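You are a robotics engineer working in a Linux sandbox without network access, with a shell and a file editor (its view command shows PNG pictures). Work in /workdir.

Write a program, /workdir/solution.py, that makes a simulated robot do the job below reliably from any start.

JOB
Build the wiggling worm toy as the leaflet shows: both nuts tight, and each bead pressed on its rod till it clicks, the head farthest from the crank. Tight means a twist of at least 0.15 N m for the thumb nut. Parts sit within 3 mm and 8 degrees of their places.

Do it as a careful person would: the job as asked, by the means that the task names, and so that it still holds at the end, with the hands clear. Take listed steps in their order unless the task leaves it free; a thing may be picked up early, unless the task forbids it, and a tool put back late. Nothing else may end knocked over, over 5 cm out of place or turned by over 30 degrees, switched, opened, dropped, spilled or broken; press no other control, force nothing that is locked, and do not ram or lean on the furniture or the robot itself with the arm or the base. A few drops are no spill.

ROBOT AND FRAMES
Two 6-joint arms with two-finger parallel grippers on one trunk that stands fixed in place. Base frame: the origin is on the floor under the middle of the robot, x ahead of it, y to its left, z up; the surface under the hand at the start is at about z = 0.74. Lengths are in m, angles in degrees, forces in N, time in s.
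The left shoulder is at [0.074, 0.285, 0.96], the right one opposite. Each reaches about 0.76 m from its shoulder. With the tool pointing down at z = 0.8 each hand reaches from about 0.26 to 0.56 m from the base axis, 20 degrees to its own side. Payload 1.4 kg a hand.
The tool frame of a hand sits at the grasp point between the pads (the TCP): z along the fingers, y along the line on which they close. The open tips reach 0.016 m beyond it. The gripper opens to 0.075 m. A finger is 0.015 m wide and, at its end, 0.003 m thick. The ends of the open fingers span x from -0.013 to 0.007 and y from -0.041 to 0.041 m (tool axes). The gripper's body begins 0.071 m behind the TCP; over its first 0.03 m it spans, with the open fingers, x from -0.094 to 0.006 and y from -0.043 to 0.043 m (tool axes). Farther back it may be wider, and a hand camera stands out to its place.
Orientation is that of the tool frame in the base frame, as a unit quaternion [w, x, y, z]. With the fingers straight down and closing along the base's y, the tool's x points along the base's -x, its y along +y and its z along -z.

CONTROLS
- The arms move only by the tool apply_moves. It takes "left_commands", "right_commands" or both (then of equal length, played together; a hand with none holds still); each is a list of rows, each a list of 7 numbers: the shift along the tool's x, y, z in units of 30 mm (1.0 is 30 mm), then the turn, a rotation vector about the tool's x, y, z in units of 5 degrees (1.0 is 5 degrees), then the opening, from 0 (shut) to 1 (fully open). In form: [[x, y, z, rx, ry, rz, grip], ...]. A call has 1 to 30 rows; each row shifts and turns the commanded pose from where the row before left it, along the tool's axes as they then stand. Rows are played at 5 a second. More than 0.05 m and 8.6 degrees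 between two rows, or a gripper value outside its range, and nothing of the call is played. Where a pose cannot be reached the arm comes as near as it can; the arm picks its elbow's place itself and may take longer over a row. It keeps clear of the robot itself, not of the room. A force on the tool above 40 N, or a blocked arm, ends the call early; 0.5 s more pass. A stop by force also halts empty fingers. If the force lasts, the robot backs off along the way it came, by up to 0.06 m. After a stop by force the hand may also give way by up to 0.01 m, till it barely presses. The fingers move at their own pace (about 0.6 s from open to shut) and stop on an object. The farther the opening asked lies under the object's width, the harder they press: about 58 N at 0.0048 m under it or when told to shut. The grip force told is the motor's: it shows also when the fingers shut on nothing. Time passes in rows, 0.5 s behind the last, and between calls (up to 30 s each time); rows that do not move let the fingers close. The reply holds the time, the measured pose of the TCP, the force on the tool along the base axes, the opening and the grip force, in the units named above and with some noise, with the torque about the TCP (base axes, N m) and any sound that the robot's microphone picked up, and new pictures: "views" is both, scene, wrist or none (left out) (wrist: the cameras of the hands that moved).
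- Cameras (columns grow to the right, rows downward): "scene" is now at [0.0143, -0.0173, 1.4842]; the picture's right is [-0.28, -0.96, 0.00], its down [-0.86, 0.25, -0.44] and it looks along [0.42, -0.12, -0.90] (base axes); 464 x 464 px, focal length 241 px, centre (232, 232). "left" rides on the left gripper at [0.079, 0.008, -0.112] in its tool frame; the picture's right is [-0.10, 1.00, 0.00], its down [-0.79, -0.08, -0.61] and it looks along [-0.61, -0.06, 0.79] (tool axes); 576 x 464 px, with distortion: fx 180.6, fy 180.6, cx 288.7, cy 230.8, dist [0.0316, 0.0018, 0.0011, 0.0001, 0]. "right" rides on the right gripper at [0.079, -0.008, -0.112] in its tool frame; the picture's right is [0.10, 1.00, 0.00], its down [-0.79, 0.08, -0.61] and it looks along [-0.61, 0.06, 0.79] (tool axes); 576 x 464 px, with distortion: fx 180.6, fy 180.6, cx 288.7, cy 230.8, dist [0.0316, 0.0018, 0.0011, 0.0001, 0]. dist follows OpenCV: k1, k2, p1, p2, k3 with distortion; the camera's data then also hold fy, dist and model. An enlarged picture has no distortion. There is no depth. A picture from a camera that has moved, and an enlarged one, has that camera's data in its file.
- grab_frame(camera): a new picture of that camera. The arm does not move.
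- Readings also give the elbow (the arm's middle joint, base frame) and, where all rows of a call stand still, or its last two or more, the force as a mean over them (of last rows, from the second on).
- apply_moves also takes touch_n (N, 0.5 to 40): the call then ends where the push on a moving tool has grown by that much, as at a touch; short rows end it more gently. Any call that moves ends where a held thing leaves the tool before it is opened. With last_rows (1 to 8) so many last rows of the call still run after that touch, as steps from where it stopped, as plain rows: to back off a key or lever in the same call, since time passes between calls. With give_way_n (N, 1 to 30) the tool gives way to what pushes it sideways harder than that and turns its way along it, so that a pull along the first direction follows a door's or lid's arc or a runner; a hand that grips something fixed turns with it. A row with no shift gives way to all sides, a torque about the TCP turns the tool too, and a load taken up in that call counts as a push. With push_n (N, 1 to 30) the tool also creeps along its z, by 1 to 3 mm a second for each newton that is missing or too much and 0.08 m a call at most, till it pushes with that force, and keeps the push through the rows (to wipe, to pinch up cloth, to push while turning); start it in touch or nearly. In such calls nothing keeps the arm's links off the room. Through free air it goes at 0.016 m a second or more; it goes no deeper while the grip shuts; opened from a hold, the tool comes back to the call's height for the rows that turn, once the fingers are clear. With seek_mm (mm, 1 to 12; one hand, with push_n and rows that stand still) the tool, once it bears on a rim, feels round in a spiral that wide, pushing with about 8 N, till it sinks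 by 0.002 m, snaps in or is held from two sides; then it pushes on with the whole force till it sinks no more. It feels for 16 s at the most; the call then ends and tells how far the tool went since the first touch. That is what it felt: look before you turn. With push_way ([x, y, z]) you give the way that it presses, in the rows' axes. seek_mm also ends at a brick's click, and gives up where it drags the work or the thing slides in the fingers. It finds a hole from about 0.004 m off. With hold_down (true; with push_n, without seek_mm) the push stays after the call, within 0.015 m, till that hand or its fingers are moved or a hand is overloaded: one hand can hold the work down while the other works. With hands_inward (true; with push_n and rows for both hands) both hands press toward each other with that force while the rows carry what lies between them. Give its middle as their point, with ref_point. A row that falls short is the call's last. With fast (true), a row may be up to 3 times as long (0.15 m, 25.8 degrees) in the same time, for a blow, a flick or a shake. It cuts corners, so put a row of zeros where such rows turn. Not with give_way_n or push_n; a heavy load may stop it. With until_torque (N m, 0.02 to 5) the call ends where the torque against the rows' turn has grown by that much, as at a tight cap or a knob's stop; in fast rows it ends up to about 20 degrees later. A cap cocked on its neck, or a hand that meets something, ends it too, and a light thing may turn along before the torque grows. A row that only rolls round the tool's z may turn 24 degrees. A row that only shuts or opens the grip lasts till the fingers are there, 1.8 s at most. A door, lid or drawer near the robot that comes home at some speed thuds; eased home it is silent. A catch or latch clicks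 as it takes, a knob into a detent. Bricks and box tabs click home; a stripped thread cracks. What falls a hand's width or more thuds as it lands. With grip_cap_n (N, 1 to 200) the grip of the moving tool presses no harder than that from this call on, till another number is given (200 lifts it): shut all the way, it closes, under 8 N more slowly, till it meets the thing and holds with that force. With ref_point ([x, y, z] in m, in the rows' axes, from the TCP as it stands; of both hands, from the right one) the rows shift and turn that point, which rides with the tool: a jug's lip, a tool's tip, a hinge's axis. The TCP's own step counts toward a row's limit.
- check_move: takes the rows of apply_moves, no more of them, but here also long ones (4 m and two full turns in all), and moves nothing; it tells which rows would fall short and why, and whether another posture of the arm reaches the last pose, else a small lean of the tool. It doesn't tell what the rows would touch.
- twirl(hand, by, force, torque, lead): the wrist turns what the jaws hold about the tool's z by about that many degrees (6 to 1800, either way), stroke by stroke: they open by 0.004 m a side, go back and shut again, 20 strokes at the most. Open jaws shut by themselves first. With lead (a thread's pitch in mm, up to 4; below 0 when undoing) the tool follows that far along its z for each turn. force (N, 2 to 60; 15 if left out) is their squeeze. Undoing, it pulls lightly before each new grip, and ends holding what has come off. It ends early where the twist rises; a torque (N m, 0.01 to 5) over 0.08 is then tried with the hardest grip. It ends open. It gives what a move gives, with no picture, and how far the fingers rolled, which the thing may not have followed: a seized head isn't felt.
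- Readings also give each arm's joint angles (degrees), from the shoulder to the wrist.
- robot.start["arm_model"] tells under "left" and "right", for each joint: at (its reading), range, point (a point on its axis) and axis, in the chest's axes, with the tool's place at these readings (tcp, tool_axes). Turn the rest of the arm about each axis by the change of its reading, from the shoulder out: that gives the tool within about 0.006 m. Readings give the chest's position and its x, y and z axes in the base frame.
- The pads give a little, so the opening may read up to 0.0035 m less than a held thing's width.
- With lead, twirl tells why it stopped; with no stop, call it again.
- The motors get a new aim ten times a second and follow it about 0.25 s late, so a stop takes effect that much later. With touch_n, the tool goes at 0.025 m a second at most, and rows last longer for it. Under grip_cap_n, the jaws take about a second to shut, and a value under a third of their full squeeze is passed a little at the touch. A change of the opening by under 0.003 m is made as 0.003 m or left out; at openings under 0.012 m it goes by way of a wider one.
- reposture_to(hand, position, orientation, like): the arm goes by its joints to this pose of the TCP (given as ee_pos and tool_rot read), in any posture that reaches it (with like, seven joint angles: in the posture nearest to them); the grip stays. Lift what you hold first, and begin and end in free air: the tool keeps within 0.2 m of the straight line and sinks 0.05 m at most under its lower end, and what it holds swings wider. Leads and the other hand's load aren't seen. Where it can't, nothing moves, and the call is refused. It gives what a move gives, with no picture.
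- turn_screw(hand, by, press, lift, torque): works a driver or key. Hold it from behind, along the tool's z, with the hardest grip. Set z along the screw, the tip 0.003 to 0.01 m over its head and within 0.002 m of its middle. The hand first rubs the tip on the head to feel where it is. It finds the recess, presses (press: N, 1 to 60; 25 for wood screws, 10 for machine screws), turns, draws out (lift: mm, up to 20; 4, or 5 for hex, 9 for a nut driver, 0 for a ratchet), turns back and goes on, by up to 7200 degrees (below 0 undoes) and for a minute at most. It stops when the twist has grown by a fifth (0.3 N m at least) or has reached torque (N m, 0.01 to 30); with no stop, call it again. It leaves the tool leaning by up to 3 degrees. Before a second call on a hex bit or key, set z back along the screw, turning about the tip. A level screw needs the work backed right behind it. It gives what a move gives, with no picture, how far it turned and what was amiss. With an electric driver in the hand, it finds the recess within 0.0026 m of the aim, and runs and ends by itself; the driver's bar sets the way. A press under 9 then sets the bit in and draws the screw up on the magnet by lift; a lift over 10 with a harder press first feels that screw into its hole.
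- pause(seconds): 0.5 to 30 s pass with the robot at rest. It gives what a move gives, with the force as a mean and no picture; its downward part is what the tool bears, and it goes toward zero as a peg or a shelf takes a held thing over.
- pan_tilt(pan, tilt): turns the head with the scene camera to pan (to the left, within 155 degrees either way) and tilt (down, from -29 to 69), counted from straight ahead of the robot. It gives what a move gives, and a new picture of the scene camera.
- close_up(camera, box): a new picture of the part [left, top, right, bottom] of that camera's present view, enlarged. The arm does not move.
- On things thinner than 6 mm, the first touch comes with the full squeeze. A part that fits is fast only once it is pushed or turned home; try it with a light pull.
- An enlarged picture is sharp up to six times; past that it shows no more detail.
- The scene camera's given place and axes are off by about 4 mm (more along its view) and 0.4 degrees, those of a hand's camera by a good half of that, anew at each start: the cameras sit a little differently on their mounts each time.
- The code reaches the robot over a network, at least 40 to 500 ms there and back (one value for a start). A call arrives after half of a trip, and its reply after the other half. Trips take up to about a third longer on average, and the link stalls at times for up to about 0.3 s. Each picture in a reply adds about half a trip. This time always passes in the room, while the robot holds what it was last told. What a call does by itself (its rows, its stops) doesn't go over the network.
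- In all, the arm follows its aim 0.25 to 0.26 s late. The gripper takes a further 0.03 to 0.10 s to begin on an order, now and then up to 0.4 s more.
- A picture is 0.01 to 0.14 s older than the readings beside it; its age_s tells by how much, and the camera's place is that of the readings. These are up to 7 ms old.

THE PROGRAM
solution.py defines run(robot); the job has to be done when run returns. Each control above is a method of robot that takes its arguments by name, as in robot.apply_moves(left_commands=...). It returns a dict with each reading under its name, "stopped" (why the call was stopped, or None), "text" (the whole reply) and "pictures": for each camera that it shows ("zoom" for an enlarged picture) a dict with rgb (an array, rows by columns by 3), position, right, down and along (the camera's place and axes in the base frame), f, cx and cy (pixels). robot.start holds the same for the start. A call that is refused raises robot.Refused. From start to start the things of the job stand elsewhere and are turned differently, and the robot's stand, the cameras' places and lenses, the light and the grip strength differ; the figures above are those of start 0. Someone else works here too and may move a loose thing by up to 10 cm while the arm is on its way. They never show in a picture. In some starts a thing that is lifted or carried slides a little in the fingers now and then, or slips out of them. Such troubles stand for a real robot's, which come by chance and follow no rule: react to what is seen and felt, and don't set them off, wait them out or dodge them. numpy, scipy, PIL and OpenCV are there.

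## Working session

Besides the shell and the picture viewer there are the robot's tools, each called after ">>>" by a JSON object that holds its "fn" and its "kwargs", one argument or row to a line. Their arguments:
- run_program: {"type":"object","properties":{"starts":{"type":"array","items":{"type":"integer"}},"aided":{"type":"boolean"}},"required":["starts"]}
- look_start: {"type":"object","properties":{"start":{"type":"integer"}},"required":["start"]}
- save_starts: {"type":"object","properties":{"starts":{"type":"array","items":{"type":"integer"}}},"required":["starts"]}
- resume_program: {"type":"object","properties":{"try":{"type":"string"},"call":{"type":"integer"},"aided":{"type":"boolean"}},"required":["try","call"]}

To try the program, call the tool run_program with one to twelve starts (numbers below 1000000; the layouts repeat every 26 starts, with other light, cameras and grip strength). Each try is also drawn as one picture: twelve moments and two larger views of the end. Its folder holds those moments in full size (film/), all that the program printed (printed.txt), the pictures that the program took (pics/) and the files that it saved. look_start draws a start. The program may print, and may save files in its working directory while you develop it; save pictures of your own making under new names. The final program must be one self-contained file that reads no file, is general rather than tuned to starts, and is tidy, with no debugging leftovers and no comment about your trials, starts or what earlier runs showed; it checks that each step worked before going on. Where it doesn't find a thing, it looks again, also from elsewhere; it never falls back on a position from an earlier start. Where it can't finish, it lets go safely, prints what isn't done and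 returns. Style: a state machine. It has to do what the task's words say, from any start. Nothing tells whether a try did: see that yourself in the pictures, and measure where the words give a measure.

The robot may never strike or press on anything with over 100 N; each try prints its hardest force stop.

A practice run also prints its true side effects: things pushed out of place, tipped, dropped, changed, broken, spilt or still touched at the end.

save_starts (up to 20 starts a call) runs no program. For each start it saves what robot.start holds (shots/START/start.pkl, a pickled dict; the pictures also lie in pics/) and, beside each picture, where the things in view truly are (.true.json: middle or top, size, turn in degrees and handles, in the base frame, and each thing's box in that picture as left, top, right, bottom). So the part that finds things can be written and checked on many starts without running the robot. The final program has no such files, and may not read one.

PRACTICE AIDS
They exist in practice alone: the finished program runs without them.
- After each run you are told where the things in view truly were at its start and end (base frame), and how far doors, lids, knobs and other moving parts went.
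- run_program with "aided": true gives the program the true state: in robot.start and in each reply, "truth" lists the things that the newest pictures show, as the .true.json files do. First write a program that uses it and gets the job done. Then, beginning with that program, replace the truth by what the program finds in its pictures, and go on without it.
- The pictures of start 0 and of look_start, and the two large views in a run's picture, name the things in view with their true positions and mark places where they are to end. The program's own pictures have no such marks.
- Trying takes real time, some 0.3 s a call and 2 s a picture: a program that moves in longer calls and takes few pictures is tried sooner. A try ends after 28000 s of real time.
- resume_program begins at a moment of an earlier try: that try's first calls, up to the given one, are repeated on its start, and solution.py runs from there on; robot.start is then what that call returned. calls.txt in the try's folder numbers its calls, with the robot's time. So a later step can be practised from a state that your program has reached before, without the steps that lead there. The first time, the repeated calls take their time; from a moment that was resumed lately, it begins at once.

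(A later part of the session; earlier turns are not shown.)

View /workdir/v/a.png

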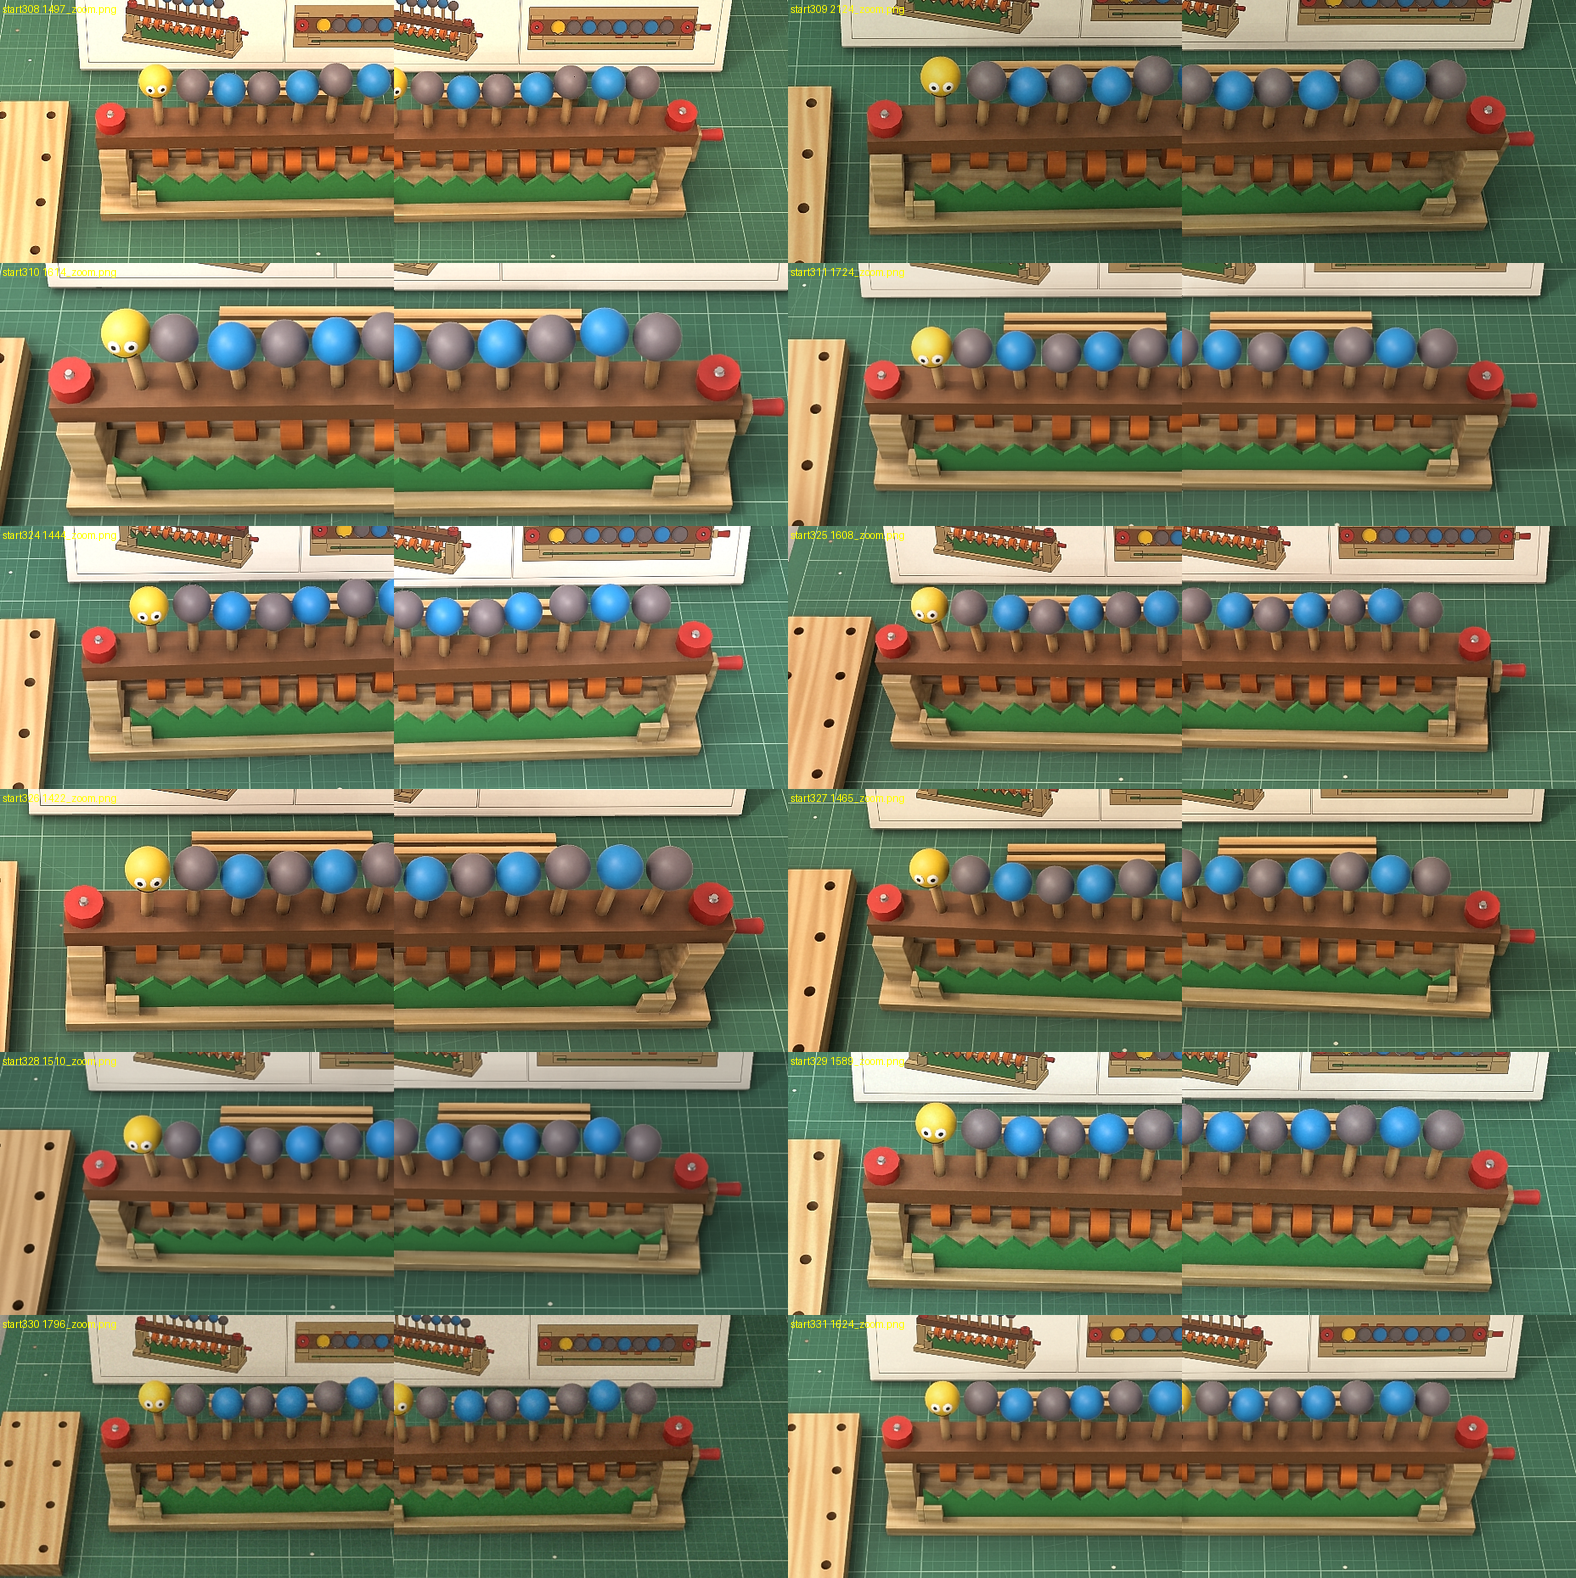

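```bash
cd /workdir && python3 -m py_compile solution.py && echo compiles && grep -nE "open\(|np\.load|pickle|imwrite|imread|\.save\(|truth|TODO|debug|trial|earlier run|start [0-9]" solution.py | head; grep -nE "^(import|from) " solution.py; grep -n "print(" solution.py; for d in runs/052_*; do echo "== $d"; cut -c1-160 $d/printed.txt | sort | uniq -c; done; tail -60 solution.py
```

```text
compiles
8:import collections
9:import enum
10:import itertools
12:import cv2
13:import numpy as np
14:from scipy.spatial.transform import Rotation
1938:                print(f"{state.name.lower()}: {trouble}")
2446:        print("Not sure to be done: " + "; ".join(flaws) if flaws else "The toy is built.")
2551:        print("Not done:", ", ".join(NAMES[kind].format(place + 1) for kind, place in self.todo) or "the last check")
== runs/052_start308
      1 The toy is built.
== runs/052_start309
      1 The toy is built.
      1 take: something is in the fingers' way
== runs/052_start310
      1 The toy is built.
== runs/052_start311
      1 The toy is built.
      1 press: the bead doesn't click
== runs/052_start324
      1 The toy is built.
== runs/052_start325
      1 The toy is built.
== runs/052_start326
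      1 The toy is built.
== runs/052_start327
      1 The toy is built.
== runs/052_start328
      1 The toy is built.
== runs/052_start329
      1 The toy is built.
      2 take: the part has slipped from the fingers
== runs/052_start330
      1 The toy is built.
      5 take: something is in the fingers' way
== runs/052_start331
      1 The toy is built.
      1 take: something is in the fingers' way
        tool = tool.shifted(bead.pose.p - tool @ PAD)
        arm.move(tool, 0.04)
        arm.look()
        if arm.settle(tool, 0.0006) < 0.002:
            arm.grip(0, 10)
            held, lead = (arm.tool.inv() @ bead.pose.p) * (1, 0, 1), 0.001 * EZ
            upright = swung(arm.tool, arm.tool @ held)
            arm.move(upright.shifted(lead), 0.006, free=False)
            arm.look()
            for _ in range(2):
                miss = (upright @ held - arm.tool @ held) * (1, 1, 0)
                if norm(miss) > 0.0007:
                    lead = lead + 0.6 * miss
                    arm.move(upright.shifted(lead), free=False)
            arm.grip(width)
        arm.move(backed(arm.tool, LIFT))
        return State.STRAIGHTEN if self.leaning else State.INSPECT

    def recover(self):
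        """After a slip or a hindrance: frees the hand and takes up the work again."""
        arm = self.arm
        if not self.bench or not all(hand.is_calibrated for hand in self.arms):
            return State.SURVEY if self.try_again("survey", 2) else State.GIVE_UP
        if self.plan and self.part:
            self.part.bad_grips.append(self.plan.tool.R)
        if arm.has_lost_load:
            arm.held.pose = arm.load
            self.bench.parts.remove(arm.held)
            arm.held = None
        if arm.held and arm.held.kind != "card":
            arm.in_hand = self.plan.in_hand  # any slide is measured anew
        if arm.held and self.plan.is_home and self.try_again(("go on", self.part), 3 if arm.held.kind == "card" else 1):
            return State.INSERT
        if arm.held:
            spot = arm.held.kind in ROUND_KINDS and nearest_rest(arm, self.bench, self.plan.goal.R)
            self.plan = self.plan._replace(goal=spot or self.plan.tool @ self.plan.in_hand, is_home=False)
            return State.SET_DOWN if self.try_again("set down", 4) else State.GIVE_UP
        if not self.try_again("troubles", MOST_TROUBLES):
            return State.GIVE_UP
        if arm.opening == 0:
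            self.let_go()
        self.park(*self.arms)
        self.bench.track_toy([self.toy_view()])
        return State.CHOOSE

    def give_up(self):
        """Tells what isn't done, lowers a held part on to what is under it and draws the hands back."""
        print("Not done:", ", ".join(NAMES[kind].format(place + 1) for kind, place in self.todo) or "the last check")
        arm = self.arm
        if arm.held and not arm.has_lost_load:
            way = stacked(arm.tool.shifted(-drop * EZ) for drop in np.arange(0, 0.4, 0.002))
            arm.move(way[np.argmax(arm.gaps(self.room(), way) < 0.001)], 0.04, free=False)
            self.let_go()
        arm.held = None
        self.park(*self.arms)
        return State.DONE


def run(robot):
    Job(robot).run()
```

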